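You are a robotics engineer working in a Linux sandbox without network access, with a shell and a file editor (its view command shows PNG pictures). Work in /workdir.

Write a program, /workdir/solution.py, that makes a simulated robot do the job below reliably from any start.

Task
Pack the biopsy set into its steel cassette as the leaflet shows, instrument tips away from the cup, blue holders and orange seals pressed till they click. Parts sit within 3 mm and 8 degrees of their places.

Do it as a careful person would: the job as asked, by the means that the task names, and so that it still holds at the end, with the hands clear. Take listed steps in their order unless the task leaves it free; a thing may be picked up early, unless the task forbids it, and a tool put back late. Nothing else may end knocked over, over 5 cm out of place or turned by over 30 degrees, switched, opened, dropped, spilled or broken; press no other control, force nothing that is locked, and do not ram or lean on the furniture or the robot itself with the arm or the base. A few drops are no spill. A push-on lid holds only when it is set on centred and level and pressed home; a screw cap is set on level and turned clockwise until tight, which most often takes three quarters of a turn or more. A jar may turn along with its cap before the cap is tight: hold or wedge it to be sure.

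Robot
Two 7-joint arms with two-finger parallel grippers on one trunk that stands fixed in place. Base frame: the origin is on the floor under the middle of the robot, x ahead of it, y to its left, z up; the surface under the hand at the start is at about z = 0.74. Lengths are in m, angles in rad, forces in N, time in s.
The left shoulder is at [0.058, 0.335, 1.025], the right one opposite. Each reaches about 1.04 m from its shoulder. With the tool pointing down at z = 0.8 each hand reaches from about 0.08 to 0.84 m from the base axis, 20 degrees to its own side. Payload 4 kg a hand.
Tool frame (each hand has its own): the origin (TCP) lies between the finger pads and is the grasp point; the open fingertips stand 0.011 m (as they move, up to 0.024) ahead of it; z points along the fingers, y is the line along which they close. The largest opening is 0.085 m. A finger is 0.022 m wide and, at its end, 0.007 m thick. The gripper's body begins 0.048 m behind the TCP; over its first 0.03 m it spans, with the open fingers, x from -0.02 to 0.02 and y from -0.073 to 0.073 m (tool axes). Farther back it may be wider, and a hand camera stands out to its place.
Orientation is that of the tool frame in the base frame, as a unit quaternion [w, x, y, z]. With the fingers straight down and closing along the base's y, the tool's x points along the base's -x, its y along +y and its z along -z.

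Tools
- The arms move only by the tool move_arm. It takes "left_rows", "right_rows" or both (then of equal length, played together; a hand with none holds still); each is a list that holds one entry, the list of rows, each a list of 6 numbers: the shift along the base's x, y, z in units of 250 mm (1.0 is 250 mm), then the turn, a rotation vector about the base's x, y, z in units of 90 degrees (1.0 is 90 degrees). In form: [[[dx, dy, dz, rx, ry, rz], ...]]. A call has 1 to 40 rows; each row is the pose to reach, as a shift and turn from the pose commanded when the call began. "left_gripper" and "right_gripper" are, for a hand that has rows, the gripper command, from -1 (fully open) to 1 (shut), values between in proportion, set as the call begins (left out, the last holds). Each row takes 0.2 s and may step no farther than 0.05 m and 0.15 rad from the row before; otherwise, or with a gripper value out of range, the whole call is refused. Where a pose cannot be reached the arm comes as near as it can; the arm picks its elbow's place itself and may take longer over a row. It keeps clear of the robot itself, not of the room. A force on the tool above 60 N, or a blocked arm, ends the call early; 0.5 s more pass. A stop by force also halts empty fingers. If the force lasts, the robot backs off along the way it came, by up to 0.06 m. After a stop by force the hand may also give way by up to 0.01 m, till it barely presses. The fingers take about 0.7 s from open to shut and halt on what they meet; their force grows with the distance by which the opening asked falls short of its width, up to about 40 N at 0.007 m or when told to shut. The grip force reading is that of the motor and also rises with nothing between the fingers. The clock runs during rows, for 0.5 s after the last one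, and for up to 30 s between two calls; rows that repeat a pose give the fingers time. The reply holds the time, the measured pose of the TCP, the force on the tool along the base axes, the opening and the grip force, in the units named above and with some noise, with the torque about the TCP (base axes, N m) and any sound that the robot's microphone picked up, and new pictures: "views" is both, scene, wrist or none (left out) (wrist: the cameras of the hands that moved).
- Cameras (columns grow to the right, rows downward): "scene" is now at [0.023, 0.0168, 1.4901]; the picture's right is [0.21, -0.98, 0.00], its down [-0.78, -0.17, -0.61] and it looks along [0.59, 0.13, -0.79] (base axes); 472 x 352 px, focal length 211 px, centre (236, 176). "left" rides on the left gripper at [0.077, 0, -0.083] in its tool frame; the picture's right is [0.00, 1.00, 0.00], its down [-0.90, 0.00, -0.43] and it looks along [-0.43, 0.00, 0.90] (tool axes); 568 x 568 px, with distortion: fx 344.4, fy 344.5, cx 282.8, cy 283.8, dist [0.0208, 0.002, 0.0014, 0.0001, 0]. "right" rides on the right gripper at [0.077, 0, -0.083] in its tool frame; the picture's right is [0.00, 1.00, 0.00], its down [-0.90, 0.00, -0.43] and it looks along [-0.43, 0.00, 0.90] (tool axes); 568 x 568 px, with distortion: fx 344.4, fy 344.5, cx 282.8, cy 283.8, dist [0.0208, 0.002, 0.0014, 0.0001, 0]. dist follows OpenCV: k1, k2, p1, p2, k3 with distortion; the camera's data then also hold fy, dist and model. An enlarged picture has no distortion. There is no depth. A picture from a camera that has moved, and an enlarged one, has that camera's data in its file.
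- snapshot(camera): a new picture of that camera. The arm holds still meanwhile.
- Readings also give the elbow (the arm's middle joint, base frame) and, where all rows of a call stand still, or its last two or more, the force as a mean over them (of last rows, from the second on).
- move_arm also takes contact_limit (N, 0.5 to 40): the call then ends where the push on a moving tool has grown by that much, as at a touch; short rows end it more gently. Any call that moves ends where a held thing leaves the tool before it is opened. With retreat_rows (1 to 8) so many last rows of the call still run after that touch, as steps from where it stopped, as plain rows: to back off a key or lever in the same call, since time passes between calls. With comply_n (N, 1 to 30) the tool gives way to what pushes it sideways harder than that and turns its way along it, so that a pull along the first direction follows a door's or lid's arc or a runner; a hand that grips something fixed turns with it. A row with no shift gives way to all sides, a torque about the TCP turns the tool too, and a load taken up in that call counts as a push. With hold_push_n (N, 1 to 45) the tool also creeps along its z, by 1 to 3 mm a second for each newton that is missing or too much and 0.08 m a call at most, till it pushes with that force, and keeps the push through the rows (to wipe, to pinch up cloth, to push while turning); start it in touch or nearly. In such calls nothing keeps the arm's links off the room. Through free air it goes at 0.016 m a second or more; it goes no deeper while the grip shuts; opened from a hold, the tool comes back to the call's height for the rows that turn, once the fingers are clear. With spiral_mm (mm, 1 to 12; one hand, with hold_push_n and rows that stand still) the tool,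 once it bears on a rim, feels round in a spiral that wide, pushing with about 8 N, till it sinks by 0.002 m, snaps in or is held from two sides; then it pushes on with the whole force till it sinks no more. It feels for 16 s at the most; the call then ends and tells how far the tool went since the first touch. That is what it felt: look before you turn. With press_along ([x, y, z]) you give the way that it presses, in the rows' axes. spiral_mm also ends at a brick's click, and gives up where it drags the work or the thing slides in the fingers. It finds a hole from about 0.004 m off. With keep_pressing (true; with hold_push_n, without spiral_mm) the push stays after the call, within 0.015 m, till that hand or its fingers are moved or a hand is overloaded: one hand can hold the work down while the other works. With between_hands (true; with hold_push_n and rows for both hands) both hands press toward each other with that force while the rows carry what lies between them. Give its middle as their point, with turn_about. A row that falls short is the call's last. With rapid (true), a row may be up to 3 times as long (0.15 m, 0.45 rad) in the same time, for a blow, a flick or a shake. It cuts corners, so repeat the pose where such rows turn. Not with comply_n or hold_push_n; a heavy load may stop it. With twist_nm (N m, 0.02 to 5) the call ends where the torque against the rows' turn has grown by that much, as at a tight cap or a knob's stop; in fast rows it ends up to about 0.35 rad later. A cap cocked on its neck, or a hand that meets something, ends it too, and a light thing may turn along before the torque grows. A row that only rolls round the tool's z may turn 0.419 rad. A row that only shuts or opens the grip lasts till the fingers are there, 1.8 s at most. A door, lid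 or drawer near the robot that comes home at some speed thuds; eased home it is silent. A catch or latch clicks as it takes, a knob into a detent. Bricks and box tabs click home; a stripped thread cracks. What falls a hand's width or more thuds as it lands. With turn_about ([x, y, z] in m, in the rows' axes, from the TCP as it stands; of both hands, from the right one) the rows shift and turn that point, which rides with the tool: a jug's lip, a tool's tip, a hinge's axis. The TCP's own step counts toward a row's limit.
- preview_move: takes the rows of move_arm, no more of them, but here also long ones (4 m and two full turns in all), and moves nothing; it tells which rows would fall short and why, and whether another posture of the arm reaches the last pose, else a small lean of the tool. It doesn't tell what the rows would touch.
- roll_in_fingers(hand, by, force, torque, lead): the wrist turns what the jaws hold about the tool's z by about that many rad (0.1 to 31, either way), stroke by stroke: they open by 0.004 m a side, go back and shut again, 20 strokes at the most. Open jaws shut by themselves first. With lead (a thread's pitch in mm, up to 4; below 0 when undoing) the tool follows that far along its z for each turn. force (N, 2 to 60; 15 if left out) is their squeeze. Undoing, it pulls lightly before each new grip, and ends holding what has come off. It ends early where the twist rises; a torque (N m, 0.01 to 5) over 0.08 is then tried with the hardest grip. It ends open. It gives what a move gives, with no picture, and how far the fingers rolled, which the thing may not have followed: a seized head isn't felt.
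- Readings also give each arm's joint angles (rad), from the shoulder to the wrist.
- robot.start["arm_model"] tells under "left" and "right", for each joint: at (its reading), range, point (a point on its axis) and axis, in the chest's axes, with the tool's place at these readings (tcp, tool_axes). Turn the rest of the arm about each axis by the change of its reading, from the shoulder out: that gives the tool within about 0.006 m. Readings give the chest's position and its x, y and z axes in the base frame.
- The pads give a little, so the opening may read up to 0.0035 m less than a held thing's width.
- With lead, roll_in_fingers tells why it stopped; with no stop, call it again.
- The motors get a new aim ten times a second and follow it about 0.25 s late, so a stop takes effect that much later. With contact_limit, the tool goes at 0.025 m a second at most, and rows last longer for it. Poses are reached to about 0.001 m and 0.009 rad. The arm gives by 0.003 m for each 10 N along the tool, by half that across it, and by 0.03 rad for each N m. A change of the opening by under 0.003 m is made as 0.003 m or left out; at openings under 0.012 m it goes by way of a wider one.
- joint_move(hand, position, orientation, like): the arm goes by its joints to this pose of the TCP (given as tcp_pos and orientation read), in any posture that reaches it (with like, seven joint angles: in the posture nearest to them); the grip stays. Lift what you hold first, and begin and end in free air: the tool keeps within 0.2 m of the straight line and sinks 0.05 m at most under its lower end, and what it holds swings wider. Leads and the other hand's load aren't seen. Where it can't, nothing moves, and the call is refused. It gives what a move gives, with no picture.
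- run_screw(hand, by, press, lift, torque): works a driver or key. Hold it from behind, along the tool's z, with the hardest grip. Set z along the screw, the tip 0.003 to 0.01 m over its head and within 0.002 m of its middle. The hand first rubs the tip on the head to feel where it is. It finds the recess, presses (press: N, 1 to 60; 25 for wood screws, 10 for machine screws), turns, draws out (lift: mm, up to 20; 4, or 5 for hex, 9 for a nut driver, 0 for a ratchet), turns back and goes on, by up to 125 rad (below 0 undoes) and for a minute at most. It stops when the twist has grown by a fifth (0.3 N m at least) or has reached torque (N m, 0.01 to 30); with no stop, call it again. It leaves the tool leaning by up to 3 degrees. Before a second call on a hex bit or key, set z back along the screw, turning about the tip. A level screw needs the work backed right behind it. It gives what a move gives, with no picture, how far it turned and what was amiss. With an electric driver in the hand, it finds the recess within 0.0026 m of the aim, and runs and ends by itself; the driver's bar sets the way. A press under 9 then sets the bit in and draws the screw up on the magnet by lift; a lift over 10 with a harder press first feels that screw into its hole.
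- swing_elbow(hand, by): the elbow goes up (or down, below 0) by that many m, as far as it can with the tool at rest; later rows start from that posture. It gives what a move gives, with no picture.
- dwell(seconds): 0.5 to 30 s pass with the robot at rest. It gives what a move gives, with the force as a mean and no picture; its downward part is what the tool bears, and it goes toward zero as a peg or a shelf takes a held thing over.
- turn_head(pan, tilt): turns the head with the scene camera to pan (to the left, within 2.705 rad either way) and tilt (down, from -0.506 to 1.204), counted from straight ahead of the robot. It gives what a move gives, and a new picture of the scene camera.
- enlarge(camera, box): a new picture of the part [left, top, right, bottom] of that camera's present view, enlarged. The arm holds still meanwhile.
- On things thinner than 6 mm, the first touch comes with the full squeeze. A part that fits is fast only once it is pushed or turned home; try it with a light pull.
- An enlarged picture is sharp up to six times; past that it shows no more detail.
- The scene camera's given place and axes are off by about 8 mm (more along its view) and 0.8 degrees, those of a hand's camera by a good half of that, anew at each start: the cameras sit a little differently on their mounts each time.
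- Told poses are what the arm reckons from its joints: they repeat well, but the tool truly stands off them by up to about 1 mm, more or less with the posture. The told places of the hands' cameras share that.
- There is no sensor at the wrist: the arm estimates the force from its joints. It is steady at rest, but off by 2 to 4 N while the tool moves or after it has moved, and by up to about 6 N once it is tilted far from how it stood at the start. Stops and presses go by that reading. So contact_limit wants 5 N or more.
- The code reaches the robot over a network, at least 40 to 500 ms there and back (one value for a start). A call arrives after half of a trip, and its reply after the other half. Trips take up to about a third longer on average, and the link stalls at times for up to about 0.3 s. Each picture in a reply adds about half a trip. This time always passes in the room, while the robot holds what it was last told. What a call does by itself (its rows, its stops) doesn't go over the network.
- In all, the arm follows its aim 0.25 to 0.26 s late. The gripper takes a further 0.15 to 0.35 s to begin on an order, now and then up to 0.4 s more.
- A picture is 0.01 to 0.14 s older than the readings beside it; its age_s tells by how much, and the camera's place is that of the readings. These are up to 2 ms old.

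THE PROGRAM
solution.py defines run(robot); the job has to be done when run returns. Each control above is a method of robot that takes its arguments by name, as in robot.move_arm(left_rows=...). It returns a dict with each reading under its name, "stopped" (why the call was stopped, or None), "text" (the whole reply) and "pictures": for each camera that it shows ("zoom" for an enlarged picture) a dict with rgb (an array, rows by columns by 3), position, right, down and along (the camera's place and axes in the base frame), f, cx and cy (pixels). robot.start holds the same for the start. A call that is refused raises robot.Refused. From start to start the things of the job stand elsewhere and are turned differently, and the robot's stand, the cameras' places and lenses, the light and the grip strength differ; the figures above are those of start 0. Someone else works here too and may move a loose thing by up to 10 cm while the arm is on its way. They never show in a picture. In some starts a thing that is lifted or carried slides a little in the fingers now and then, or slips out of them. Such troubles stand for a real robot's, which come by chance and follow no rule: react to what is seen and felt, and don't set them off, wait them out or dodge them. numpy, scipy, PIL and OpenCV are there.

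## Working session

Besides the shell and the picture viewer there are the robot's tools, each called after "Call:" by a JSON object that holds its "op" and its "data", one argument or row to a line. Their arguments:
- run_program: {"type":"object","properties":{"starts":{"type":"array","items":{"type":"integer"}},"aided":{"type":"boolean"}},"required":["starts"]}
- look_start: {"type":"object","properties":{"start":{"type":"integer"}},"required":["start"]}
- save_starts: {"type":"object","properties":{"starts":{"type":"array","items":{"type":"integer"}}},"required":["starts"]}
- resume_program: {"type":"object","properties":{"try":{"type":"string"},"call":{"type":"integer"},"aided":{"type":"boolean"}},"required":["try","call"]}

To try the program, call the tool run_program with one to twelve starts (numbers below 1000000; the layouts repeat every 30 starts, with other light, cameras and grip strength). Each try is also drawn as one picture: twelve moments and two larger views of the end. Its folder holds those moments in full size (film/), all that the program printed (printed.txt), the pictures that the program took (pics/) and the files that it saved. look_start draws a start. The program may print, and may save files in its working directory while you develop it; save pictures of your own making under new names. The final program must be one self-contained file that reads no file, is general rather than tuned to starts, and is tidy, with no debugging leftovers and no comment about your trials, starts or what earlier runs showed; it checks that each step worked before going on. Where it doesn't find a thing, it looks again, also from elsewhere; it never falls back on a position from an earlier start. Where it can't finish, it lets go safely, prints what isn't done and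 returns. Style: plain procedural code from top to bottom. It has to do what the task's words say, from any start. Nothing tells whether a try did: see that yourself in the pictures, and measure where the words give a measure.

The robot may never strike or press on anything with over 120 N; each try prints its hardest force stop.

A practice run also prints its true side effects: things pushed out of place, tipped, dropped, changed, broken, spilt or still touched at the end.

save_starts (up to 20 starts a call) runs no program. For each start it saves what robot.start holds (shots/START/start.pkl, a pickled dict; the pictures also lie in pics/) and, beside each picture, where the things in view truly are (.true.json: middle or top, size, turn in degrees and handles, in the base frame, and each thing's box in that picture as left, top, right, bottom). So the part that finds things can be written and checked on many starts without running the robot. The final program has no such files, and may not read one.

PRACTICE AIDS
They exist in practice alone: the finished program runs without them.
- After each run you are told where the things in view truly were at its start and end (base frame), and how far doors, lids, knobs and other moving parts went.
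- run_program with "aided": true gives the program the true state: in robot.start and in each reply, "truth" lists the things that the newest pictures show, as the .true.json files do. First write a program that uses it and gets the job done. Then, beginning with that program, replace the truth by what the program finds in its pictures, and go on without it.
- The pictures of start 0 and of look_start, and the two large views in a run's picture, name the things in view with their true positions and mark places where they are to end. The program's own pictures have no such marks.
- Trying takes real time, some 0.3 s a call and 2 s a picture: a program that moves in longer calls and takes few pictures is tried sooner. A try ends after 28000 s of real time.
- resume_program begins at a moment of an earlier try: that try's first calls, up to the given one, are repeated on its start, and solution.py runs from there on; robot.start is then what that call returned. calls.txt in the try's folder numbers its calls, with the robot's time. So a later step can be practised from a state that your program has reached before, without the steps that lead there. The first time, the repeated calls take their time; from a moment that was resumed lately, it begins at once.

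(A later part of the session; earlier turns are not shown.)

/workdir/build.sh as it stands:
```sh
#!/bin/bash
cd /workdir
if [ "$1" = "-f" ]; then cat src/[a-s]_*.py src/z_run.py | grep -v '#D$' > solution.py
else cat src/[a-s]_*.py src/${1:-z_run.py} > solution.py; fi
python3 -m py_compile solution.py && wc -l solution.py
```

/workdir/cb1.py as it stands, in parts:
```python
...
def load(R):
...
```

Call:
{"op": "save_starts", "data": {
  "starts": [360,361,362,363,364,365,366,367,368,369,370,371,372,373,374,375,376,377,378,379]
}}

```text
shots/360: start.pkl, pics/000_scene.true.json, pics/000_right.true.json, pics/000_left.true.json
shots/361: start.pkl, pics/000_scene.true.json, pics/000_right.true.json, pics/000_left.true.json
shots/362: start.pkl, pics/000_scene.true.json, pics/000_right.true.json, pics/000_left.true.json
shots/363: start.pkl, pics/000_scene.true.json, pics/000_right.true.json, pics/000_left.true.json
shots/364: start.pkl, pics/000_scene.true.json, pics/000_right.true.json, pics/000_left.true.json
shots/365: start.pkl, pics/000_scene.true.json, pics/000_right.true.json, pics/000_left.true.json
shots/366: start.pkl, pics/000_scene.true.json, pics/000_right.true.json, pics/000_left.true.json
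shots/367: start.pkl, pics/000_scene.true.json, pics/000_right.true.json, pics/000_left.true.json
shots/368: start.pkl, pics/000_scene.true.json, pics/000_right.true.json, pics/000_left.true.json
shots/369: start.pkl, pics/000_scene.true.json, pics/000_right.true.json, pics/000_left.true.json
shots/370: start.pkl, pics/000_scene.true.json, pics/000_right.true.json, pics/000_left.true.json
shots/371: start.pkl, pics/000_scene.true.json, pics/000_right.true.json, pics/000_left.true.json
shots/372: start.pkl, pics/000_scene.true.json, pics/000_right.true.json, pics/000_left.true.json
shots/373: start.pkl, pics/000_scene.true.json, pics/000_right.true.json, pics/000_left.true.json
shots/374: start.pkl, pics/000_scene.true.json, pics/000_right.true.json, pics/000_left.true.json
shots/375: start.pkl, pics/000_scene.true.json, pics/000_right.true.json, pics/000_left.true.json
shots/376: start.pkl, pics/000_scene.true.json, pics/000_right.true.json, pics/000_left.true.json
shots/377: start.pkl, pics/000_scene.true.json, pics/000_right.true.json, pics/000_left.true.json
shots/378: start.pkl, pics/000_scene.true.json, pics/000_right.true.json, pics/000_left.true.json
shots/379: start.pkl, pics/000_scene.true.json, pics/000_right.true.json, pics/000_left.true.json
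```

Call:
{"op": "save_starts", "data": {
  "starts": [390,391,392,393,394,395,396,397,398,399,400,401,402,403,404,405,406,407,408,409]
}}

```text
shots/390: start.pkl, pics/000_scene.true.json, pics/000_right.true.json, pics/000_left.true.json
shots/391: start.pkl, pics/000_scene.true.json, pics/000_right.true.json, pics/000_left.true.json
shots/392: start.pkl, pics/000_scene.true.json, pics/000_right.true.json, pics/000_left.true.json
shots/393: start.pkl, pics/000_scene.true.json, pics/000_right.true.json, pics/000_left.true.json
shots/394: start.pkl, pics/000_scene.true.json, pics/000_right.true.json, pics/000_left.true.json
shots/395: start.pkl, pics/000_scene.true.json, pics/000_right.true.json, pics/000_left.true.json
shots/396: start.pkl, pics/000_scene.true.json, pics/000_right.true.json, pics/000_left.true.json
shots/397: start.pkl, pics/000_scene.true.json, pics/000_right.true.json, pics/000_left.true.json
shots/398: start.pkl, pics/000_scene.true.json, pics/000_right.true.json, pics/000_left.true.json
shots/399: start.pkl, pics/000_scene.true.json, pics/000_right.true.json, pics/000_left.true.json
shots/400: start.pkl, pics/000_scene.true.json, pics/000_right.true.json, pics/000_left.true.json
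shots/401: start.pkl, pics/000_scene.true.json, pics/000_right.true.json, pics/000_left.true.json
shots/402: start.pkl, pics/000_scene.true.json, pics/000_right.true.json, pics/000_left.true.json
shots/403: start.pkl, pics/000_scene.true.json, pics/000_right.true.json, pics/000_left.true.json
shots/404: start.pkl, pics/000_scene.true.json, pics/000_right.true.json, pics/000_left.true.json
shots/405: start.pkl, pics/000_scene.true.json, pics/000_right.true.json, pics/000_left.true.json
shots/406: start.pkl, pics/000_scene.true.json, pics/000_right.true.json, pics/000_left.true.json
shots/407: start.pkl, pics/000_scene.true.json, pics/000_right.true.json, pics/000_left.true.json
shots/408: start.pkl, pics/000_scene.true.json, pics/000_right.true.json, pics/000_left.true.json
shots/409: start.pkl, pics/000_scene.true.json, pics/000_right.true.json, pics/000_left.true.json
```

Call:
{"op": "save_starts", "data": {
  "starts": [420,421,422,423,424,425,426,427,428,429,430,431,432,433,434,435,436,437,438,439]
}}

```text
shots/420: start.pkl, pics/000_scene.true.json, pics/000_right.true.json, pics/000_left.true.json
shots/421: start.pkl, pics/000_scene.true.json, pics/000_right.true.json, pics/000_left.true.json
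shots/422: start.pkl, pics/000_scene.true.json, pics/000_right.true.json, pics/000_left.true.json
shots/423: start.pkl, pics/000_scene.true.json, pics/000_right.true.json, pics/000_left.true.json
shots/424: start.pkl, pics/000_scene.true.json, pics/000_right.true.json, pics/000_left.true.json
shots/425: start.pkl, pics/000_scene.true.json, pics/000_right.true.json, pics/000_left.true.json
shots/426: start.pkl, pics/000_scene.true.json, pics/000_right.true.json, pics/000_left.true.json
shots/427: start.pkl, pics/000_scene.true.json, pics/000_right.true.json, pics/000_left.true.json
shots/428: start.pkl, pics/000_scene.true.json, pics/000_right.true.json, pics/000_left.true.json
shots/429: start.pkl, pics/000_scene.true.json, pics/000_right.true.json, pics/000_left.true.json
shots/430: start.pkl, pics/000_scene.true.json, pics/000_right.true.json, pics/000_left.true.json
shots/431: start.pkl, pics/000_scene.true.json, pics/000_right.true.json, pics/000_left.true.json
shots/432: start.pkl, pics/000_scene.true.json, pics/000_right.true.json, pics/000_left.true.json
shots/433: start.pkl, pics/000_scene.true.json, pics/000_right.true.json, pics/000_left.true.json
shots/434: start.pkl, pics/000_scene.true.json, pics/000_right.true.json, pics/000_left.true.json
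shots/435: start.pkl, pics/000_scene.true.json, pics/000_right.true.json, pics/000_left.true.json
shots/436: start.pkl, pics/000_scene.true.json, pics/000_right.true.json, pics/000_left.true.json
shots/437: start.pkl, pics/000_scene.true.json, pics/000_right.true.json, pics/000_left.true.json
shots/438: start.pkl, pics/000_scene.true.json, pics/000_right.true.json, pics/000_left.true.json
shots/439: start.pkl, pics/000_scene.true.json, pics/000_right.true.json, pics/000_left.true.json
```

Call:
{"op": "save_starts", "data": {
  "starts": [450,451,452,453,454,455,456,457,458,459,460,461,462,463,464,465,466,467,180,186]
}}

```text
shots/450: start.pkl, pics/000_scene.true.json, pics/000_right.true.json, pics/000_left.true.json
shots/451: start.pkl, pics/000_scene.true.json, pics/000_right.true.json, pics/000_left.true.json
shots/452: start.pkl, pics/000_scene.true.json, pics/000_right.true.json, pics/000_left.true.json
shots/453: start.pkl, pics/000_scene.true.json, pics/000_right.true.json, pics/000_left.true.json
shots/454: start.pkl, pics/000_scene.true.json, pics/000_right.true.json, pics/000_left.true.json
shots/455: start.pkl, pics/000_scene.true.json, pics/000_right.true.json, pics/000_left.true.json
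shots/456: start.pkl, pics/000_scene.true.json, pics/000_right.true.json, pics/000_left.true.json
shots/457: start.pkl, pics/000_scene.true.json, pics/000_right.true.json, pics/000_left.true.json
shots/458: start.pkl, pics/000_scene.true.json, pics/000_right.true.json, pics/000_left.true.json
shots/459: start.pkl, pics/000_scene.true.json, pics/000_right.true.json, pics/000_left.true.json
shots/460: start.pkl, pics/000_scene.true.json, pics/000_right.true.json, pics/000_left.true.json
shots/461: start.pkl, pics/000_scene.true.json, pics/000_right.true.json, pics/000_left.true.json
shots/462: start.pkl, pics/000_scene.true.json, pics/000_right.true.json, pics/000_left.true.json
shots/463: start.pkl, pics/000_scene.true.json, pics/000_right.true.json, pics/000_left.true.json
shots/464: start.pkl, pics/000_scene.true.json, pics/000_right.true.json, pics/000_left.true.json
shots/465: start.pkl, pics/000_scene.true.json, pics/000_right.true.json, pics/000_left.true.json
shots/466: start.pkl, pics/000_scene.true.json, pics/000_right.true.json, pics/000_left.true.json
shots/467: start.pkl, pics/000_scene.true.json, pics/000_right.true.json, pics/000_left.true.json
shots/180: start.pkl, pics/000_scene.true.json, pics/000_right.true.json, pics/000_left.true.json
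shots/186: start.pkl, pics/000_scene.true.json, pics/000_right.true.json, pics/000_left.true.json
```

```bash
cd /workdir; cat > cq.py <<'E'
import pickle,glob,numpy as np,cv2
np.set_printoptions(precision=2,suppress=True,linewidth=170)
rows=[]
for f in glob.glob('shots/*/start.pkl'):
    s=int(f.split('/')[1]); d=pickle.load(open(f,'rb'))
    for h,hand in enumerate(('left','right')):
        im=np.float32(d['pictures'][hand]['rgb']); g=im.mean(2)
        sm=cv2.GaussianBlur(im,(0,0),3); flat=np.hypot(*np.gradient(sm.mean(2)))<0.4
        green=(sm[...,1]-(sm[...,0]+sm[...,2])/2)/sm.mean(2)
        tab=flat&(green>0.03)&(green<0.2)&(sm.mean(2)>110)
        if tab.sum()<3000: tab=flat&(sm.mean(2)>110)
        col=np.median(im[tab],axis=0)
        noise=1.48*np.median(np.abs(im-cv2.GaussianBlur(im,(0,0),2))[tab])
        G=lambda s:np.hypot(*np.gradient(cv2.GaussianBlur(g,(0,0),s)))
        g0,g1=G(0.3),G(2.0); m=(g1>8)&(g1>=cv2.dilate(g1,np.ones((3,3)))*0.98)
        sharp=np.median(cv2.dilate(g0,np.ones((3,3)))[m]/g1[m])
        rows.append((s,h,sharp,noise,col.mean(),np.log(col[0]/col[2]),np.log(col[1]**2/col[0]/col[2])/2,np.percentile(g,3),(im.min(2)>250).mean()))
A=np.array(rows); np.save('/tmp/cq.npy',A)
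for k,n in enumerate('sharp noise bright r/b green black clipped'.split(),2):
    o=np.argsort(A[:,k]); print(n,np.percentile(A[:,k],[5,50,95]))
    print('   low ',' '.join('%d%s:%.2f'%(A[i,0],'LR'[int(A[i,1])],A[i,k]) for i in o[:9]))
    print('   high',' '.join('%d%s:%.2f'%(A[i,0],'LR'[int(A[i,1])],A[i,k]) for i in o[::-1][:9]))
print(A[np.isin(A[:,0],(180,186))])
E
python3 cq.py
```

```text
sharp [2.04 2.6  3.07]
   low  283R:1.92 306L:1.92 180L:1.93 186L:1.95 274R:1.95 367R:1.95 430L:1.96 312L:1.97 452L:1.97
   high 407R:3.37 341R:3.32 371L:3.29 278L:3.23 340R:3.22 437L:3.22 282L:3.20 286L:3.19 303L:3.18
noise [0.68 1.2  2.24]
   low  8L:0.62 5R:0.64 400R:0.64 309R:0.66 247R:0.66 347R:0.66 362R:0.66 226R:0.66 241L:0.67
   high 457L:2.59 348L:2.43 395R:2.41 335R:2.40 397L:2.38 285R:2.38 364L:2.38 270L:2.37 422R:2.37
bright [156.98 188.67 227.47]
   low  229L:129.00 305L:130.00 457L:135.33 0R:140.67 319R:142.00 368R:144.33 466R:148.33 312L:149.67 432R:150.00
   high 8L:246.00 247R:244.00 227L:240.67 463L:239.67 452L:237.67 420R:236.33 399L:236.33 466L:236.00 259R:235.67
r/b [-0.13 -0.03  0.06]
   low  338L:-0.19 333L:-0.18 306L:-0.18 243L:-0.17 277R:-0.16 279R:-0.16 218L:-0.16 333R:-0.16 5R:-0.15
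   high 378R:0.15 270L:0.12 420R:0.12 342L:0.10 317R:0.10 393R:0.09 258L:0.09 405L:0.09 259R:0.08
green [0.05 0.07 0.09]
   low  466R:0.02 457L:0.02 229L:0.02 305L:0.02 362R:0.03 5L:0.03 399L:0.04 330L:0.04 5R:0.04
   high 243L:0.11 282R:0.10 334R:0.10 433R:0.09 280R:0.09 278L:0.09 279R:0.09 273L:0.09 434L:0.09
black [16.98 25.   34.33]
   low  301L:12.33 368R:13.33 0R:14.00 362L:14.67 221L:14.67 212R:15.00 404R:15.67 243R:15.67 348L:15.67
   high 229L:40.33 466R:39.00 272L:37.00 407R:37.00 227L:37.00 259R:36.33 305L:36.33 222L:36.33 216R:36.00
clipped [0.   0.   0.01]
   low  331L:0.00 331R:0.00 348L:0.00 432L:0.00 431R:0.00 241R:0.00 369L:0.00 369R:0.00 277L:0.00
   high 466R:0.23 229L:0.20 305L:0.16 457L:0.15 362R:0.11 463L:0.08 247R:0.07 259R:0.03 8L:0.02
[[180.     0.     1.93   1.13 182.    -0.04   0.07  23.     0.  ]
 [180.     1.     2.42   1.   197.     0.05   0.07  25.     0.  ]
 [186.     0.     1.95   1.54 190.67  -0.06   0.08  24.     0.  ]
 [186.     1.     2.88   1.15 201.     0.03   0.05  22.33   0.  ]]
```

```bash
cd /workdir && python3 - <<'E'
import pickle,numpy as np,cv2
L='229L 466R 305L 457L 368R 319R 312L 283R 306L 338L 378R 270L'.split()
ims=[]
for k in L:
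    im=pickle.load(open('shots/%s/start.pkl'%k[:-1],'rb'))['pictures']['left' if k[-1]=='L' else 'right']['rgb']
    im=cv2.resize(np.uint8(im)[:,:,::-1],(300,300),interpolation=cv2.INTER_AREA); cv2.putText(im,k,(4,16),0,0.6,(0,0,255),2); ims.append(im)
cv2.imwrite('m.png',np.vstack([np.hstack(ims[i:i+4]) for i in (0,4,8)]))
E
./build.sh; cp -r src src_034
```

```text
1826 solution.py
```

View /workdir/m.png

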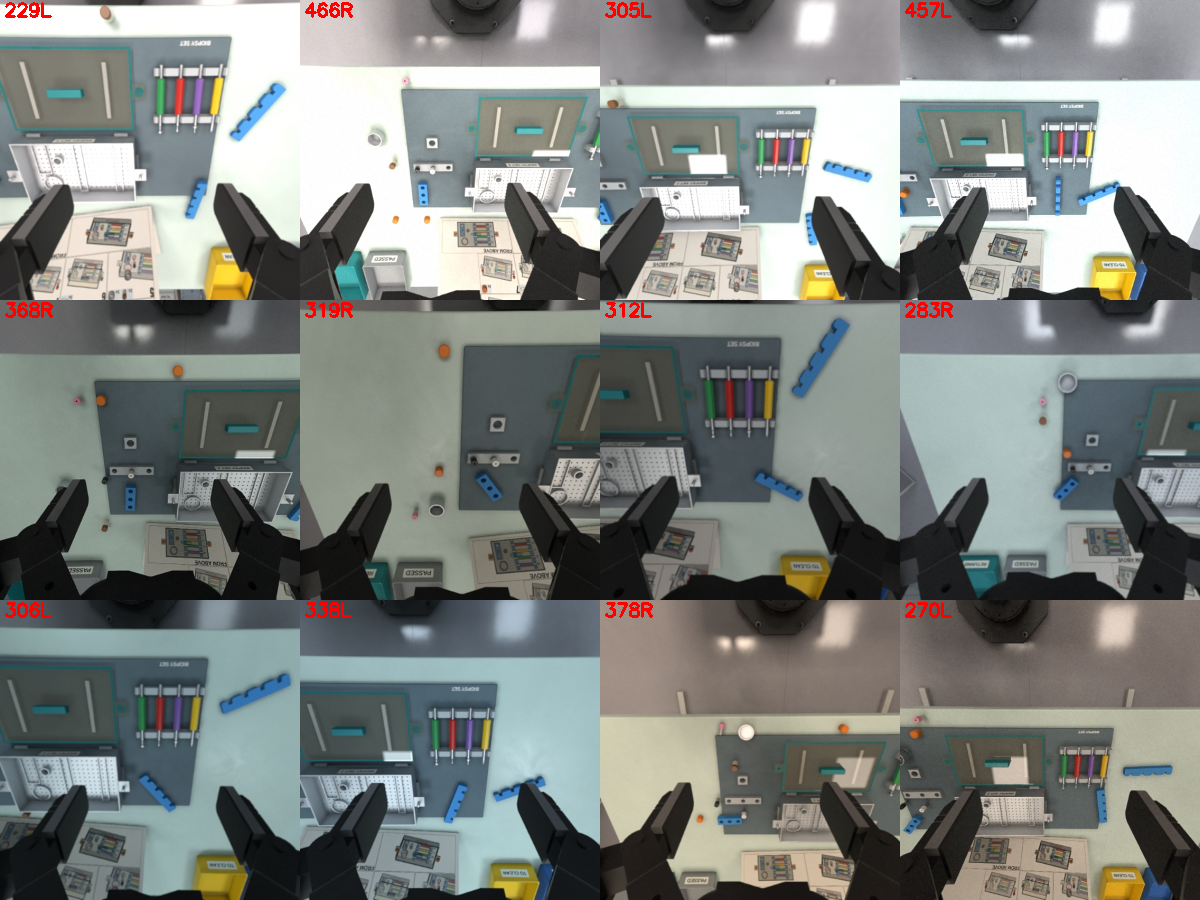

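Call:
{"op": "run_program", "data": {
  "starts": [180,186,229,466,305,457,362,368,319,283,306,378],
  "aided": true
}}

```text
start 180: the program ran to its end; ended at 1205 s after 693 calls; force stops 0; side effects: none; picture: runs/043_start180/film.png
truly, at the start (base frame, m): ball probe middle [0.568, 0.304, 0.765], turned 180.0 degrees; blunt obturator middle [0.568, 0.372, 0.765], turned 180.0 degrees; tissue tamper middle [0.568, 0.27, 0.765], turned 180.0 degrees; depth gauge middle [0.567, 0.339, 0.765], turned -180.0 degrees; white guide bush middle [0.698, -0.125, 0.762], turned -74.0 degrees; black guide bush middle [0.688, -0.179, 0.762], turned -104.0 degrees; pink guide bush middle [0.44, -0.068, 0.754], turned -98.0 degrees; small steel cup middle [0.536, -0.139, 0.762], turned -21.0 degrees; steam indicator vial middle [0.555, -0.226, 0.756], turned 132.0 degrees; cassette lid middle [0.552, 0.1, 0.766], turned -90.0 degrees; notched silicone bar middle [0.585, 0.497, 0.746], turned -177.0 degrees; notched silicone bar middle [0.703, 0.387, 0.754], turned -51.0 degrees; silicone guide block middle [0.772, -0.184, 0.755], turned -132.0 degrees; tamper seal middle [0.477, -0.087, 0.756], turned 2.0 degrees; tamper seal middle [0.618, -0.276, 0.748], turned 166.0 degrees; biopsy set board middle [0.635, 0.1, 0.755], turned -90.0 degrees
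truly, at the end (base frame, m): ball probe middle [0.67, 0.144, 0.769], turned -90.0 degrees; blunt obturator middle [0.7, 0.143, 0.769], turned -90.0 degrees; tissue tamper middle [0.731, 0.144, 0.769], turned -90.0 degrees; depth gauge middle [0.761, 0.144, 0.769], turned -90.0 degrees; white guide bush middle [0.666, 0.014, 0.771], turned -91.0 degrees; pink guide bush middle [0.716, 0.015, 0.771], turned -20.0 degrees; small steel cup middle [0.757, 0.026, 0.766], turned 8.0 degrees; steam indicator vial middle [0.695, 0.05, 0.768], turned 148.0 degrees; cassette lid middle [0.715, 0.101, 0.798], turned -90.0 degrees; notched silicone bar middle [0.715, 0.095, 0.764], turned 90.0 degrees; notched silicone bar middle [0.715, 0.179, 0.764], turned 90.0 degrees; silicone guide block middle [0.691, 0.015, 0.76], turned -90.0 degrees; tamper seal middle [0.715, -0.029, 0.8], turned -8.0 degrees
The set is packed and sealed.

start 186: the program ran to its end; ended at 1510 s after 808 calls; force stops 0; side effects: none; picture: runs/043_start186/film.png
truly, at the start (base frame, m): ball probe middle [0.468, 0.104, 0.765], turned 180.0 degrees; blunt obturator middle [0.468, 0.172, 0.765], turned 180.0 degrees; tissue tamper middle [0.468, 0.07, 0.765], turned 180.0 degrees; depth gauge middle [0.467, 0.139, 0.765], turned -180.0 degrees; white guide bush middle [0.56, -0.325, 0.762], turned -90.0 degrees; black guide bush middle [0.56, -0.365, 0.762], turned -90.0 degrees; pink guide bush middle [0.668, -0.459, 0.754], turned -77.0 degrees; small steel cup middle [0.443, -0.499, 0.754], turned -86.0 degrees; steam indicator vial middle [0.716, -0.221, 0.756], turned -80.0 degrees; cassette lid middle [0.452, -0.1, 0.766], turned -90.0 degrees; notched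 silicone bar middle [0.659, 0.107, 0.754], turned -51.0 degrees; notched silicone bar middle [0.426, 0.284, 0.746], turned 26.0 degrees; silicone guide block middle [0.645, -0.355, 0.755], turned -90.0 degrees; tamper seal middle [0.342, -0.371, 0.749], turned -94.0 degrees; tamper seal middle [0.588, -0.469, 0.748], turned -125.0 degrees; biopsy set board middle [0.535, -0.1, 0.755], turned -90.0 degrees
truly, at the end (base frame, m): ball probe middle [0.572, -0.056, 0.769], turned -90.0 degrees; blunt obturator middle [0.601, -0.056, 0.769], turned -90.0 degrees; tissue tamper middle [0.631, -0.056, 0.769], turned -90.0 degrees; depth gauge middle [0.662, -0.056, 0.769], turned -90.0 degrees; white guide bush middle [0.568, -0.185, 0.772], turned -68.0 degrees; black guide bush middle [0.593, -0.185, 0.771], turned -52.0 degrees; pink guide bush middle [0.617, -0.185, 0.771], turned -53.0 degrees; small steel cup middle [0.659, -0.174, 0.766], turned -143.0 degrees; steam indicator vial middle [0.596, -0.15, 0.768], turned -94.0 degrees; cassette lid middle [0.617, -0.1, 0.798], turned -90.0 degrees; notched silicone bar middle [0.616, -0.105, 0.764], turned 90.0 degrees; notched silicone bar middle [0.616, -0.021, 0.764], turned 90.0 degrees; silicone guide block middle [0.592, -0.185, 0.76], turned -90.0 degrees; tamper seal middle [0.616, -0.229, 0.8], turned -161.0 degrees
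Mishap with the green tamper: it is not in its place
Mishap with the yellow obturator: it slipped out of the fingers
The set is packed and sealed.

start 229: the program ran to its end; ended at 1412 s after 767 calls; force stops 0; side effects: none; picture: runs/043_start229/film.png
truly, at the start (base frame, m): ball probe middle [0.518, 0.204, 0.765], turned 180.0 degrees; blunt obturator middle [0.518, 0.272, 0.765], turned 180.0 degrees; tissue tamper middle [0.518, 0.17, 0.765], turned 180.0 degrees; depth gauge middle [0.517, 0.239, 0.765], turned -180.0 degrees; white guide bush middle [0.61, -0.225, 0.762], turned -90.0 degrees; black guide bush middle [0.61, -0.265, 0.762], turned -90.0 degrees; pink guide bush middle [0.755, -0.391, 0.754], turned 130.0 degrees; small steel cup middle [0.735, -0.341, 0.754], turned -18.0 degrees; steam indicator vial middle [0.386, 0.084, 0.756], turned 76.0 degrees; cassette lid middle [0.502, 0.0, 0.766], turned -90.0 degrees; notched silicone bar middle [0.765, 0.263, 0.753], turned 0.0 degrees; notched silicone bar middle [0.547, 0.362, 0.746], turned 58.0 degrees; silicone guide block middle [0.678, -0.227, 0.755], turned 126.0 degrees; tamper seal middle [0.423, -0.321, 0.748], turned -82.0 degrees; tamper seal middle [0.645, -0.334, 0.748], turned 141.0 degrees; biopsy set board middle [0.585, 0.0, 0.755], turned -90.0 degrees
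truly, at the end (base frame, m): ball probe middle [0.621, 0.044, 0.769], turned -90.0 degrees; blunt obturator middle [0.651, 0.044, 0.769], turned -91.0 degrees; tissue tamper middle [0.681, 0.044, 0.769], turned -90.0 degrees; depth gauge middle [0.711, 0.044, 0.769], turned -90.0 degrees; white guide bush middle [0.617, -0.085, 0.771], turned -114.0 degrees; pink guide bush middle [0.667, -0.086, 0.771], turned 144.0 degrees; small steel cup middle [0.708, -0.073, 0.766], turned -4.0 degrees; steam indicator vial middle [0.646, -0.049, 0.768], turned 46.0 degrees; cassette lid middle [0.666, 0.001, 0.798], turned -90.0 degrees; notched silicone bar middle [0.666, 0.078, 0.764], turned -90.0 degrees; notched silicone bar middle [0.666, -0.006, 0.764], turned 90.0 degrees; silicone guide block middle [0.641, -0.085, 0.76], turned 90.0 degrees; tamper seal middle [0.665, -0.13, 0.8], turned -51.0 degrees
The set is packed and sealed.

start 466: the program ran to its end; ended at 1147 s after 706 calls; force stops 0; side effects: none; picture: runs/043_start466/film.png
truly, at the start (base frame, m): ball probe middle [0.518, 0.254, 0.765], turned 180.0 degrees; blunt obturator middle [0.518, 0.322, 0.765], turned 180.0 degrees; tissue tamper middle [0.518, 0.22, 0.765], turned 180.0 degrees; depth gauge middle [0.517, 0.289, 0.765], turned -180.0 degrees; white guide bush middle [0.61, -0.175, 0.762], turned -90.0 degrees; black guide bush middle [0.61, -0.215, 0.762], turned -90.0 degrees; pink guide bush middle [0.396, -0.224, 0.754], turned -109.0 degrees; small steel cup middle [0.527, -0.309, 0.754], turned -82.0 degrees; steam indicator vial middle [0.599, -0.277, 0.756], turned 13.0 degrees; cassette lid middle [0.502, 0.05, 0.766], turned -90.0 degrees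; notched silicone bar middle [0.736, 0.332, 0.754], turned 85.0 degrees; notched silicone bar middle [0.608, 0.415, 0.746], turned 74.0 degrees; silicone guide block middle [0.695, -0.205, 0.755], turned -90.0 degrees; tamper seal middle [0.803, -0.201, 0.748], turned -63.0 degrees; tamper seal middle [0.802, -0.298, 0.748], turned -28.0 degrees; biopsy set board middle [0.585, 0.05, 0.755], turned -90.0 degrees
truly, at the end (base frame, m): ball probe middle [0.621, 0.093, 0.769], turned -90.0 degrees; blunt obturator middle [0.65, 0.092, 0.769], turned -90.0 degrees; tissue tamper middle [0.68, 0.093, 0.769], turned -90.0 degrees; depth gauge middle [0.709, 0.093, 0.769], turned -90.0 degrees; white guide bush middle [0.616, -0.036, 0.771], turned -114.0 degrees; black guide bush middle [0.641, -0.036, 0.771], turned -98.0 degrees; pink guide bush middle [0.665, -0.037, 0.771], turned -79.0 degrees; small steel cup middle [0.707, -0.024, 0.766], turned -6.0 degrees; steam indicator vial middle [0.645, -0.001, 0.768], turned 43.0 degrees; cassette lid middle [0.665, 0.05, 0.798], turned -90.0 degrees; notched silicone bar middle [0.665, 0.043, 0.764], turned -90.0 degrees; notched silicone bar middle [0.665, 0.127, 0.764], turned 90.0 degrees; silicone guide block middle [0.64, -0.036, 0.76], turned -90.0 degrees; tamper seal middle [0.665, 0.179, 0.8], turned -52.0 degrees; tamper seal middle [0.664, -0.081, 0.8], turned 18.0 degrees
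Mishap with the seal: it is no longer there
The set is packed and sealed.

start 305: the program ran to its end; ended at 1370 s after 776 calls; force stops 0; side effects: none; picture: runs/043_start305/film.png
truly, at the start (base frame, m): ball probe middle [0.568, 0.154, 0.765], turned 180.0 degrees; blunt obturator middle [0.568, 0.222, 0.765], turned 180.0 degrees; tissue tamper middle [0.568, 0.12, 0.765], turned 180.0 degrees; depth gauge middle [0.567, 0.189, 0.765], turned -180.0 degrees; white guide bush middle [0.69, -0.337, 0.762], turned -84.0 degrees; black guide bush middle [0.66, -0.315, 0.762], turned -90.0 degrees; pink guide bush middle [0.669, -0.397, 0.754], turned 132.0 degrees; small steel cup middle [0.555, -0.423, 0.754], turned -179.0 degrees; steam indicator vial middle [0.451, -0.183, 0.756], turned -163.0 degrees; cassette lid middle [0.552, -0.05, 0.766], turned -90.0 degrees; notched silicone bar middle [0.628, 0.343, 0.746], turned -17.0 degrees; notched silicone bar middle [0.833, 0.28, 0.746], turned 102.0 degrees; silicone guide block middle [0.745, -0.305, 0.755], turned -90.0 degrees; tamper seal middle [0.692, -0.438, 0.748], turned -162.0 degrees; tamper seal middle [0.473, -0.357, 0.748], turned 148.0 degrees; biopsy set board middle [0.635, -0.05, 0.755], turned -90.0 degrees
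truly, at the end (base frame, m): ball probe middle [0.67, -0.006, 0.769], turned -90.0 degrees; blunt obturator middle [0.7, -0.006, 0.769], turned -90.0 degrees; tissue tamper middle [0.731, -0.006, 0.769], turned -90.0 degrees; depth gauge middle [0.761, -0.006, 0.769], turned -90.0 degrees; white guide bush middle [0.666, -0.136, 0.771], turned -68.0 degrees; black guide bush middle [0.691, -0.136, 0.771], turned -73.0 degrees; pink guide bush middle [0.716, -0.136, 0.771], turned 133.0 degrees; small steel cup middle [0.757, -0.125, 0.766], turned 150.0 degrees; steam indicator vial middle [0.695, -0.101, 0.768], turned -135.0 degrees; cassette lid middle [0.716, -0.05, 0.798], turned -90.0 degrees; notched silicone bar middle [0.715, -0.056, 0.764], turned 90.0 degrees; notched silicone bar middle [0.716, 0.028, 0.764], turned 90.0 degrees; silicone guide block middle [0.691, -0.136, 0.76], turned -90.0 degrees; tamper seal middle [0.715, -0.18, 0.8], turned -115.0 degrees
Mishap with the bar: it slipped out of the fingers
Mishap with the yellow obturator: it slipped out of the fingers
Mishap with the yellow obturator: stopped on the way
The set is packed and sealed.

start 457: the program ran to its end; ended at 1269 s after 683 calls; force stops 0; side effects: none; picture: runs/043_start457/film.png
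truly, at the start (base frame, m): ball probe middle [0.568, 0.304, 0.765], turned 180.0 degrees; blunt obturator middle [0.568, 0.372, 0.765], turned 180.0 degrees; tissue tamper middle [0.568, 0.27, 0.765], turned 180.0 degrees; depth gauge middle [0.567, 0.339, 0.765], turned -180.0 degrees; white guide bush middle [0.66, -0.125, 0.762], turned -90.0 degrees; black guide bush middle [0.66, -0.165, 0.762], turned -90.0 degrees; pink guide bush middle [0.897, -0.194, 0.754], turned -115.0 degrees; small steel cup middle [0.789, -0.245, 0.754], turned 119.0 degrees; steam indicator vial middle [0.693, -0.294, 0.756], turned -24.0 degrees; cassette lid middle [0.552, 0.1, 0.766], turned -90.0 degrees; notched silicone bar middle [0.72, 0.418, 0.751], turned 90.0 degrees; notched silicone bar middle [0.725, 0.3, 0.759], turned -90.0 degrees; silicone guide block middle [0.745, -0.155, 0.755], turned -90.0 degrees; tamper seal middle [0.523, -0.177, 0.756], turned -159.0 degrees; tamper seal middle [0.71, -0.12, 0.756], turned 83.0 degrees; biopsy set board middle [0.635, 0.1, 0.755], turned -90.0 degrees
truly, at the end (base frame, m): ball probe middle [0.67, 0.143, 0.769], turned -90.0 degrees; blunt obturator middle [0.699, 0.144, 0.769], turned -90.0 degrees; tissue tamper middle [0.729, 0.143, 0.769], turned -90.0 degrees; depth gauge middle [0.76, 0.144, 0.769], turned -90.0 degrees; white guide bush middle [0.666, 0.014, 0.771], turned -110.0 degrees; pink guide bush middle [0.715, 0.014, 0.771], turned -114.0 degrees; small steel cup middle [0.757, 0.026, 0.766], turned 134.0 degrees; steam indicator vial middle [0.695, 0.05, 0.768], turned 34.0 degrees; cassette lid middle [0.714, 0.1, 0.798], turned -90.0 degrees; notched silicone bar middle [0.714, 0.094, 0.764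], turned -90.0 degrees; notched silicone bar middle [0.715, 0.178, 0.764], turned -90.0 degrees; silicone guide block middle [0.69, 0.014, 0.76], turned -90.0 degrees; tamper seal middle [0.714, -0.03, 0.8], turned -145.0 degrees; tamper seal middle [0.715, 0.23, 0.8], turned 78.0 degrees
The set is packed and sealed.

start 362: the program ran to its end; ended at 1197 s after 737 calls; force stops 0; side effects: none; picture: runs/043_start362/film.png
truly, at the start (base frame, m): ball probe middle [0.518, 0.254, 0.765], turned 180.0 degrees; blunt obturator middle [0.518, 0.322, 0.765], turned 180.0 degrees; tissue tamper middle [0.518, 0.22, 0.765], turned 180.0 degrees; depth gauge middle [0.517, 0.289, 0.765], turned -180.0 degrees; white guide bush middle [0.61, -0.175, 0.762], turned -90.0 degrees; black guide bush middle [0.571, -0.251, 0.754], turned -171.0 degrees; pink guide bush middle [0.492, -0.274, 0.754], turned -139.0 degrees; small steel cup middle [0.835, -0.27, 0.754], turned 22.0 degrees; steam indicator vial middle [0.753, -0.218, 0.764], turned 77.0 degrees; cassette lid middle [0.502, 0.05, 0.766], turned -90.0 degrees; notched silicone bar middle [0.629, 0.365, 0.752], turned 90.0 degrees; notched silicone bar middle [0.495, 0.462, 0.746], turned -69.0 degrees; silicone guide block middle [0.695, -0.205, 0.755], turned -90.0 degrees; tamper seal middle [0.399, -0.072, 0.748], turned -176.0 degrees; tamper seal middle [0.465, -0.33, 0.748], turned 138.0 degrees; biopsy set board middle [0.585, 0.05, 0.755], turned -90.0 degrees
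truly, at the end (base frame, m): ball probe middle [0.62, 0.093, 0.769], turned -90.0 degrees; blunt obturator middle [0.65, 0.093, 0.769], turned -90.0 degrees; tissue tamper middle [0.68, 0.094, 0.769], turned -90.0 degrees; depth gauge middle [0.71, 0.093, 0.769], turned -90.0 degrees; white guide bush middle [0.616, -0.036, 0.771], turned -113.0 degrees; black guide bush middle [0.641, -0.036, 0.771], turned -170.0 degrees; pink guide bush middle [0.666, -0.036, 0.771], turned 171.0 degrees; small steel cup middle [0.707, -0.024, 0.766], turned 22.0 degrees; steam indicator vial middle [0.645, 0.0, 0.768], turned 78.0 degrees; cassette lid middle [0.665, 0.05, 0.798], turned -90.0 degrees; notched silicone bar middle [0.665, 0.128, 0.764], turned -90.0 degrees; notched silicone bar middle [0.665, 0.044, 0.764], turned 90.0 degrees; silicone guide block middle [0.641, -0.036, 0.76], turned -90.0 degrees; tamper seal middle [0.665, -0.08, 0.8], turned 176.0 degrees
Mishap with the purple gauge: it slipped out of the fingers
Mishap with the seal: it slipped out of the fingers
The set is packed and sealed.

start 368: the program ran to its end; ended at 1225 s after 692 calls; force stops 0; side effects: none; picture: runs/043_start368/film.png
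truly, at the start (base frame, m): ball probe middle [0.568, 0.204, 0.765], turned 180.0 degrees; blunt obturator middle [0.568, 0.272, 0.765], turned 180.0 degrees; tissue tamper middle [0.568, 0.17, 0.765], turned 180.0 degrees; depth gauge middle [0.567, 0.239, 0.765], turned -180.0 degrees; white guide bush middle [0.66, -0.225, 0.762], turned -90.0 degrees; black guide bush middle [0.677, -0.286, 0.762], turned 125.0 degrees; pink guide bush middle [0.499, -0.32, 0.754], turned -31.0 degrees; small steel cup middle [0.709, -0.388, 0.754], turned 168.0 degrees; steam indicator vial middle [0.833, -0.303, 0.756], turned -50.0 degrees; cassette lid middle [0.552, 0.0, 0.766], turned -90.0 degrees; notched silicone bar middle [0.751, 0.213, 0.754], turned -107.0 degrees; notched silicone bar middle [0.711, 0.37, 0.746], turned 25.0 degrees; silicone guide block middle [0.739, -0.231, 0.755], turned -94.0 degrees; tamper seal middle [0.447, -0.132, 0.748], turned 15.0 degrees; tamper seal middle [0.499, -0.277, 0.756], turned -155.0 degrees; biopsy set board middle [0.635, 0.0, 0.755], turned -90.0 degrees
truly, at the end (base frame, m): ball probe middle [0.67, 0.045, 0.769], turned -90.0 degrees; blunt obturator middle [0.7, 0.044, 0.769], turned -91.0 degrees; tissue tamper middle [0.73, 0.044, 0.769], turned -91.0 degrees; depth gauge middle [0.76, 0.044, 0.769], turned -90.0 degrees; white guide bush middle [0.666, -0.086, 0.771], turned -113.0 degrees; pink guide bush middle [0.716, -0.085, 0.771], turned -97.0 degrees; small steel cup middle [0.757, -0.075, 0.766], turned -179.0 degrees; cassette lid middle [0.715, 0.0, 0.798], turned -90.0 degrees; notched silicone bar middle [0.715, -0.006, 0.764], turned 90.0 degrees; notched silicone bar middle [0.715, 0.078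, 0.764], turned 90.0 degrees; silicone guide block middle [0.691, -0.086, 0.76], turned -90.0 degrees; tamper seal middle [0.714, -0.13, 0.8], turned -14.0 degrees
The set is packed and sealed.

start 319: the program ran to its end; ended at 1276 s after 709 calls; force stops 0; side effects: none; picture: runs/043_start319/film.png
truly, at the start (base frame, m): ball probe middle [0.518, 0.204, 0.765], turned 180.0 degrees; blunt obturator middle [0.518, 0.272, 0.765], turned 180.0 degrees; tissue tamper middle [0.518, 0.17, 0.765], turned 180.0 degrees; depth gauge middle [0.517, 0.239, 0.765], turned -180.0 degrees; white guide bush middle [0.61, -0.225, 0.762], turned -90.0 degrees; black guide bush middle [0.61, -0.265, 0.762], turned -90.0 degrees; pink guide bush middle [0.755, -0.391, 0.754], turned 130.0 degrees; small steel cup middle [0.735, -0.341, 0.754], turned -18.0 degrees; steam indicator vial middle [0.386, 0.084, 0.756], turned 76.0 degrees; cassette lid middle [0.502, 0.0, 0.766], turned -90.0 degrees; notched silicone bar middle [0.765, 0.263, 0.753], turned 0.0 degrees; notched silicone bar middle [0.547, 0.362, 0.746], turned 58.0 degrees; silicone guide block middle [0.678, -0.227, 0.755], turned 126.0 degrees; tamper seal middle [0.423, -0.321, 0.748], turned -82.0 degrees; tamper seal middle [0.645, -0.334, 0.748], turned 141.0 degrees; biopsy set board middle [0.585, 0.0, 0.755], turned -90.0 degrees
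truly, at the end (base frame, m): ball probe middle [0.62, 0.045, 0.769], turned -90.0 degrees; blunt obturator middle [0.65, 0.042, 0.769], turned -90.0 degrees; tissue tamper middle [0.68, 0.043, 0.769], turned -90.0 degrees; depth gauge middle [0.71, 0.044, 0.769], turned -90.0 degrees; white guide bush middle [0.616, -0.086, 0.771], turned -114.0 degrees; pink guide bush middle [0.665, -0.086, 0.771], turned 130.0 degrees; small steel cup middle [0.707, -0.074, 0.766], turned -2.0 degrees; steam indicator vial middle [0.645, -0.05, 0.768], turned 61.0 degrees; cassette lid middle [0.664, 0.0, 0.798], turned -90.0 degrees; notched silicone bar middle [0.665, 0.078, 0.764], turned -90.0 degrees; notched silicone bar middle [0.665, -0.006, 0.764], turned 90.0 degrees; silicone guide block middle [0.64, -0.086, 0.76], turned 90.0 degrees; tamper seal middle [0.664, -0.13, 0.8], turned -51.0 degrees
Mishap with the cup: it is no longer there
The set is packed and sealed.

start 283: the program ran to its end; ended at 1214 s after 736 calls; force stops 0; side effects: none; picture: runs/043_start283/film.png
truly, at the start (base frame, m): ball probe middle [0.568, 0.154, 0.765], turned 180.0 degrees; blunt obturator middle [0.568, 0.222, 0.765], turned 180.0 degrees; tissue tamper middle [0.568, 0.12, 0.765], turned 180.0 degrees; depth gauge middle [0.567, 0.189, 0.765], turned -180.0 degrees; white guide bush middle [0.66, -0.275, 0.762], turned -90.0 degrees; black guide bush middle [0.66, -0.315, 0.762], turned -90.0 degrees; pink guide bush middle [0.503, -0.384, 0.754], turned -177.0 degrees; small steel cup middle [0.467, -0.337, 0.762], turned -90.0 degrees; steam indicator vial middle [0.542, -0.384, 0.756], turned -107.0 degrees; cassette lid middle [0.552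, -0.05, 0.766], turned -90.0 degrees; notched silicone bar middle [0.714, 0.288, 0.746], turned 88.0 degrees; notched silicone bar middle [0.737, 0.163, 0.754], turned -95.0 degrees; silicone guide block middle [0.724, -0.329, 0.755], turned -128.0 degrees; tamper seal middle [0.432, 0.003, 0.748], turned 140.0 degrees; tamper seal middle [0.622, -0.33, 0.756], turned -115.0 degrees; biopsy set board middle [0.635, -0.05, 0.755], turned -90.0 degrees
truly, at the end (base frame, m): ball probe middle [0.671, -0.007, 0.769], turned -90.0 degrees; blunt obturator middle [0.7, -0.009, 0.769], turned -90.0 degrees; tissue tamper middle [0.73, -0.007, 0.769], turned -90.0 degrees; depth gauge middle [0.76, -0.007, 0.769], turned -90.0 degrees; white guide bush middle [0.666, -0.136, 0.771], turned -90.0 degrees; black guide bush middle [0.691, -0.136, 0.771], turned -74.0 degrees; pink guide bush middle [0.715, -0.136, 0.771], turned 127.0 degrees; small steel cup middle [0.756, -0.125, 0.766], turned -150.0 degrees; cassette lid middle [0.715, -0.05, 0.798], turned -90.0 degrees; notched silicone bar middle [0.715, 0.027, 0.764], turned -90.0 degrees; notched silicone bar middle [0.715, -0.057, 0.764], turned 89.0 degrees; silicone guide block middle [0.69, -0.137, 0.76], turned -91.0 degrees; tamper seal middle [0.715, 0.079, 0.8], turned 81.0 degrees; tamper seal middle [0.714, -0.181, 0.8], turned -97.0 degrees
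Mishap with the block: it is no longer there
The set is packed and sealed.

start 306: the program ran to its end; ended at 1252 s after 738 calls; force stops 0; side effects: none; picture: runs/043_start306/film.png
truly, at the start (base frame, m): ball probe middle [0.468, 0.104, 0.765], turned 180.0 degrees; blunt obturator middle [0.468, 0.172, 0.765], turned 180.0 degrees; tissue tamper middle [0.468, 0.07, 0.765], turned 180.0 degrees; depth gauge middle [0.467, 0.139, 0.765], turned -180.0 degrees; white guide bush middle [0.56, -0.325, 0.762], turned -90.0 degrees; black guide bush middle [0.56, -0.365, 0.762], turned -90.0 degrees; pink guide bush middle [0.668, -0.459, 0.754], turned -77.0 degrees; small steel cup middle [0.443, -0.499, 0.754], turned -86.0 degrees; steam indicator vial middle [0.716, -0.221, 0.756], turned -80.0 degrees; cassette lid middle [0.452, -0.1, 0.766], turned -90.0 degrees; notched silicone bar middle [0.659, 0.107, 0.754], turned -51.0 degrees; notched silicone bar middle [0.426, 0.284, 0.746], turned 26.0 degrees; silicone guide block middle [0.645, -0.355, 0.755], turned -90.0 degrees; tamper seal middle [0.588, -0.469, 0.748], turned -125.0 degrees; biopsy set board middle [0.535, -0.1, 0.755], turned -90.0 degrees; instrument cassette middle [0.615, -0.1, 0.775], turned -90.0 degrees
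truly, at the end (base frame, m): ball probe middle [0.57, -0.057, 0.769], turned -90.0 degrees; blunt obturator middle [0.6, -0.057, 0.769], turned -90.0 degrees; tissue tamper middle [0.63, -0.056, 0.769], turned -90.0 degrees; depth gauge middle [0.66, -0.057, 0.769], turned -90.0 degrees; white guide bush middle [0.567, -0.186, 0.771], turned -112.0 degrees; black guide bush middle [0.591, -0.186, 0.771], turned -53.0 degrees; pink guide bush middle [0.617, -0.186, 0.771], turned -53.0 degrees; small steel cup middle [0.658, -0.174, 0.766], turned -144.0 degrees; steam indicator vial middle [0.595, -0.15, 0.768], turned -94.0 degrees; cassette lid middle [0.615, -0.1, 0.798], turned -90.0 degrees; notched silicone bar middle [0.615, -0.106, 0.764], turned 90.0 degrees; notched silicone bar middle [0.615, -0.022, 0.764], turned 90.0 degrees; silicone guide block middle [0.591, -0.186, 0.76], turned -90.0 degrees; tamper seal middle [0.615, -0.23, 0.8], turned -161.0 degrees
The set is packed and sealed.

start 378: the program ran to its end; ended at 3536 s after 1722 calls; force stops 0; side effects: set pot on the floor; picture: runs/043_start378/film.png
truly, at the start (base frame, m): ball probe middle [0.618, 0.254, 0.765], turned 180.0 degrees; blunt obturator middle [0.618, 0.322, 0.765], turned 180.0 degrees; tissue tamper middle [0.618, 0.22, 0.765], turned 180.0 degrees; depth gauge middle [0.617, 0.289, 0.765], turned -180.0 degrees; white guide bush middle [0.749, -0.173, 0.762], turned 79.0 degrees; black guide bush middle [0.715, -0.249, 0.754], turned -70.0 degrees; pink guide bush middle [0.499, -0.223, 0.746], turned -103.0 degrees; small steel cup middle [0.503, -0.163, 0.759], turned 72.0 degrees; steam indicator vial middle [0.59, -0.193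, 0.764], turned -145.0 degrees; cassette lid middle [0.602, 0.05, 0.766], turned -90.0 degrees; notched silicone bar middle [0.79, 0.367, 0.751], turned 90.0 degrees; notched silicone bar middle [0.651, 0.447, 0.746], turned 163.0 degrees; silicone guide block middle [0.782, -0.216, 0.755], turned 2.0 degrees; tamper seal middle [0.786, -0.308, 0.748], turned -119.0 degrees; tamper seal middle [0.498, 0.066, 0.748], turned 84.0 degrees; biopsy set board middle [0.685, 0.05, 0.755], turned -90.0 degrees
truly, at the end (base frame, m): ball probe middle [0.72, 0.093, 0.769], turned -90.0 degrees; blunt obturator middle [0.75, 0.094, 0.769], turned -90.0 degrees; tissue tamper middle [0.78, 0.093, 0.769], turned -90.0 degrees; depth gauge middle [0.81, 0.094, 0.769], turned -90.0 degrees; small steel cup middle [0.317, -0.093, 0.014], turned 64.0 degrees; cassette lid middle [0.602, 0.05, 0.766], turned -90.0 degrees; notched silicone bar middle [0.765, 0.044, 0.764], turned 90.0 degrees; notched silicone bar middle [0.765, 0.128, 0.764], turned 90.0 degrees; tamper seal middle [0.498, 0.066, 0.748], turned 84.0 degrees
Mishap with the cup: the fingers missed it
Mishap with the cup: it is nowhere to be seen
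Mishap with the cup: it is nowhere to be seen
Mishap with the cup: it is nowhere to be seen
Mishap with the cup: it is nowhere to be seen
Mishap with the cup: it is nowhere to be seen
Mishap with the cup: it is nowhere to be seen
Mishap with the cup: it is nowhere to be seen
Mishap with the cup: it is nowhere to be seen
Mishap with the cup: it is nowhere to be seen
Stopped, cup: it is nowhere to be seen
Not done: cup, lid, seal, seal
```

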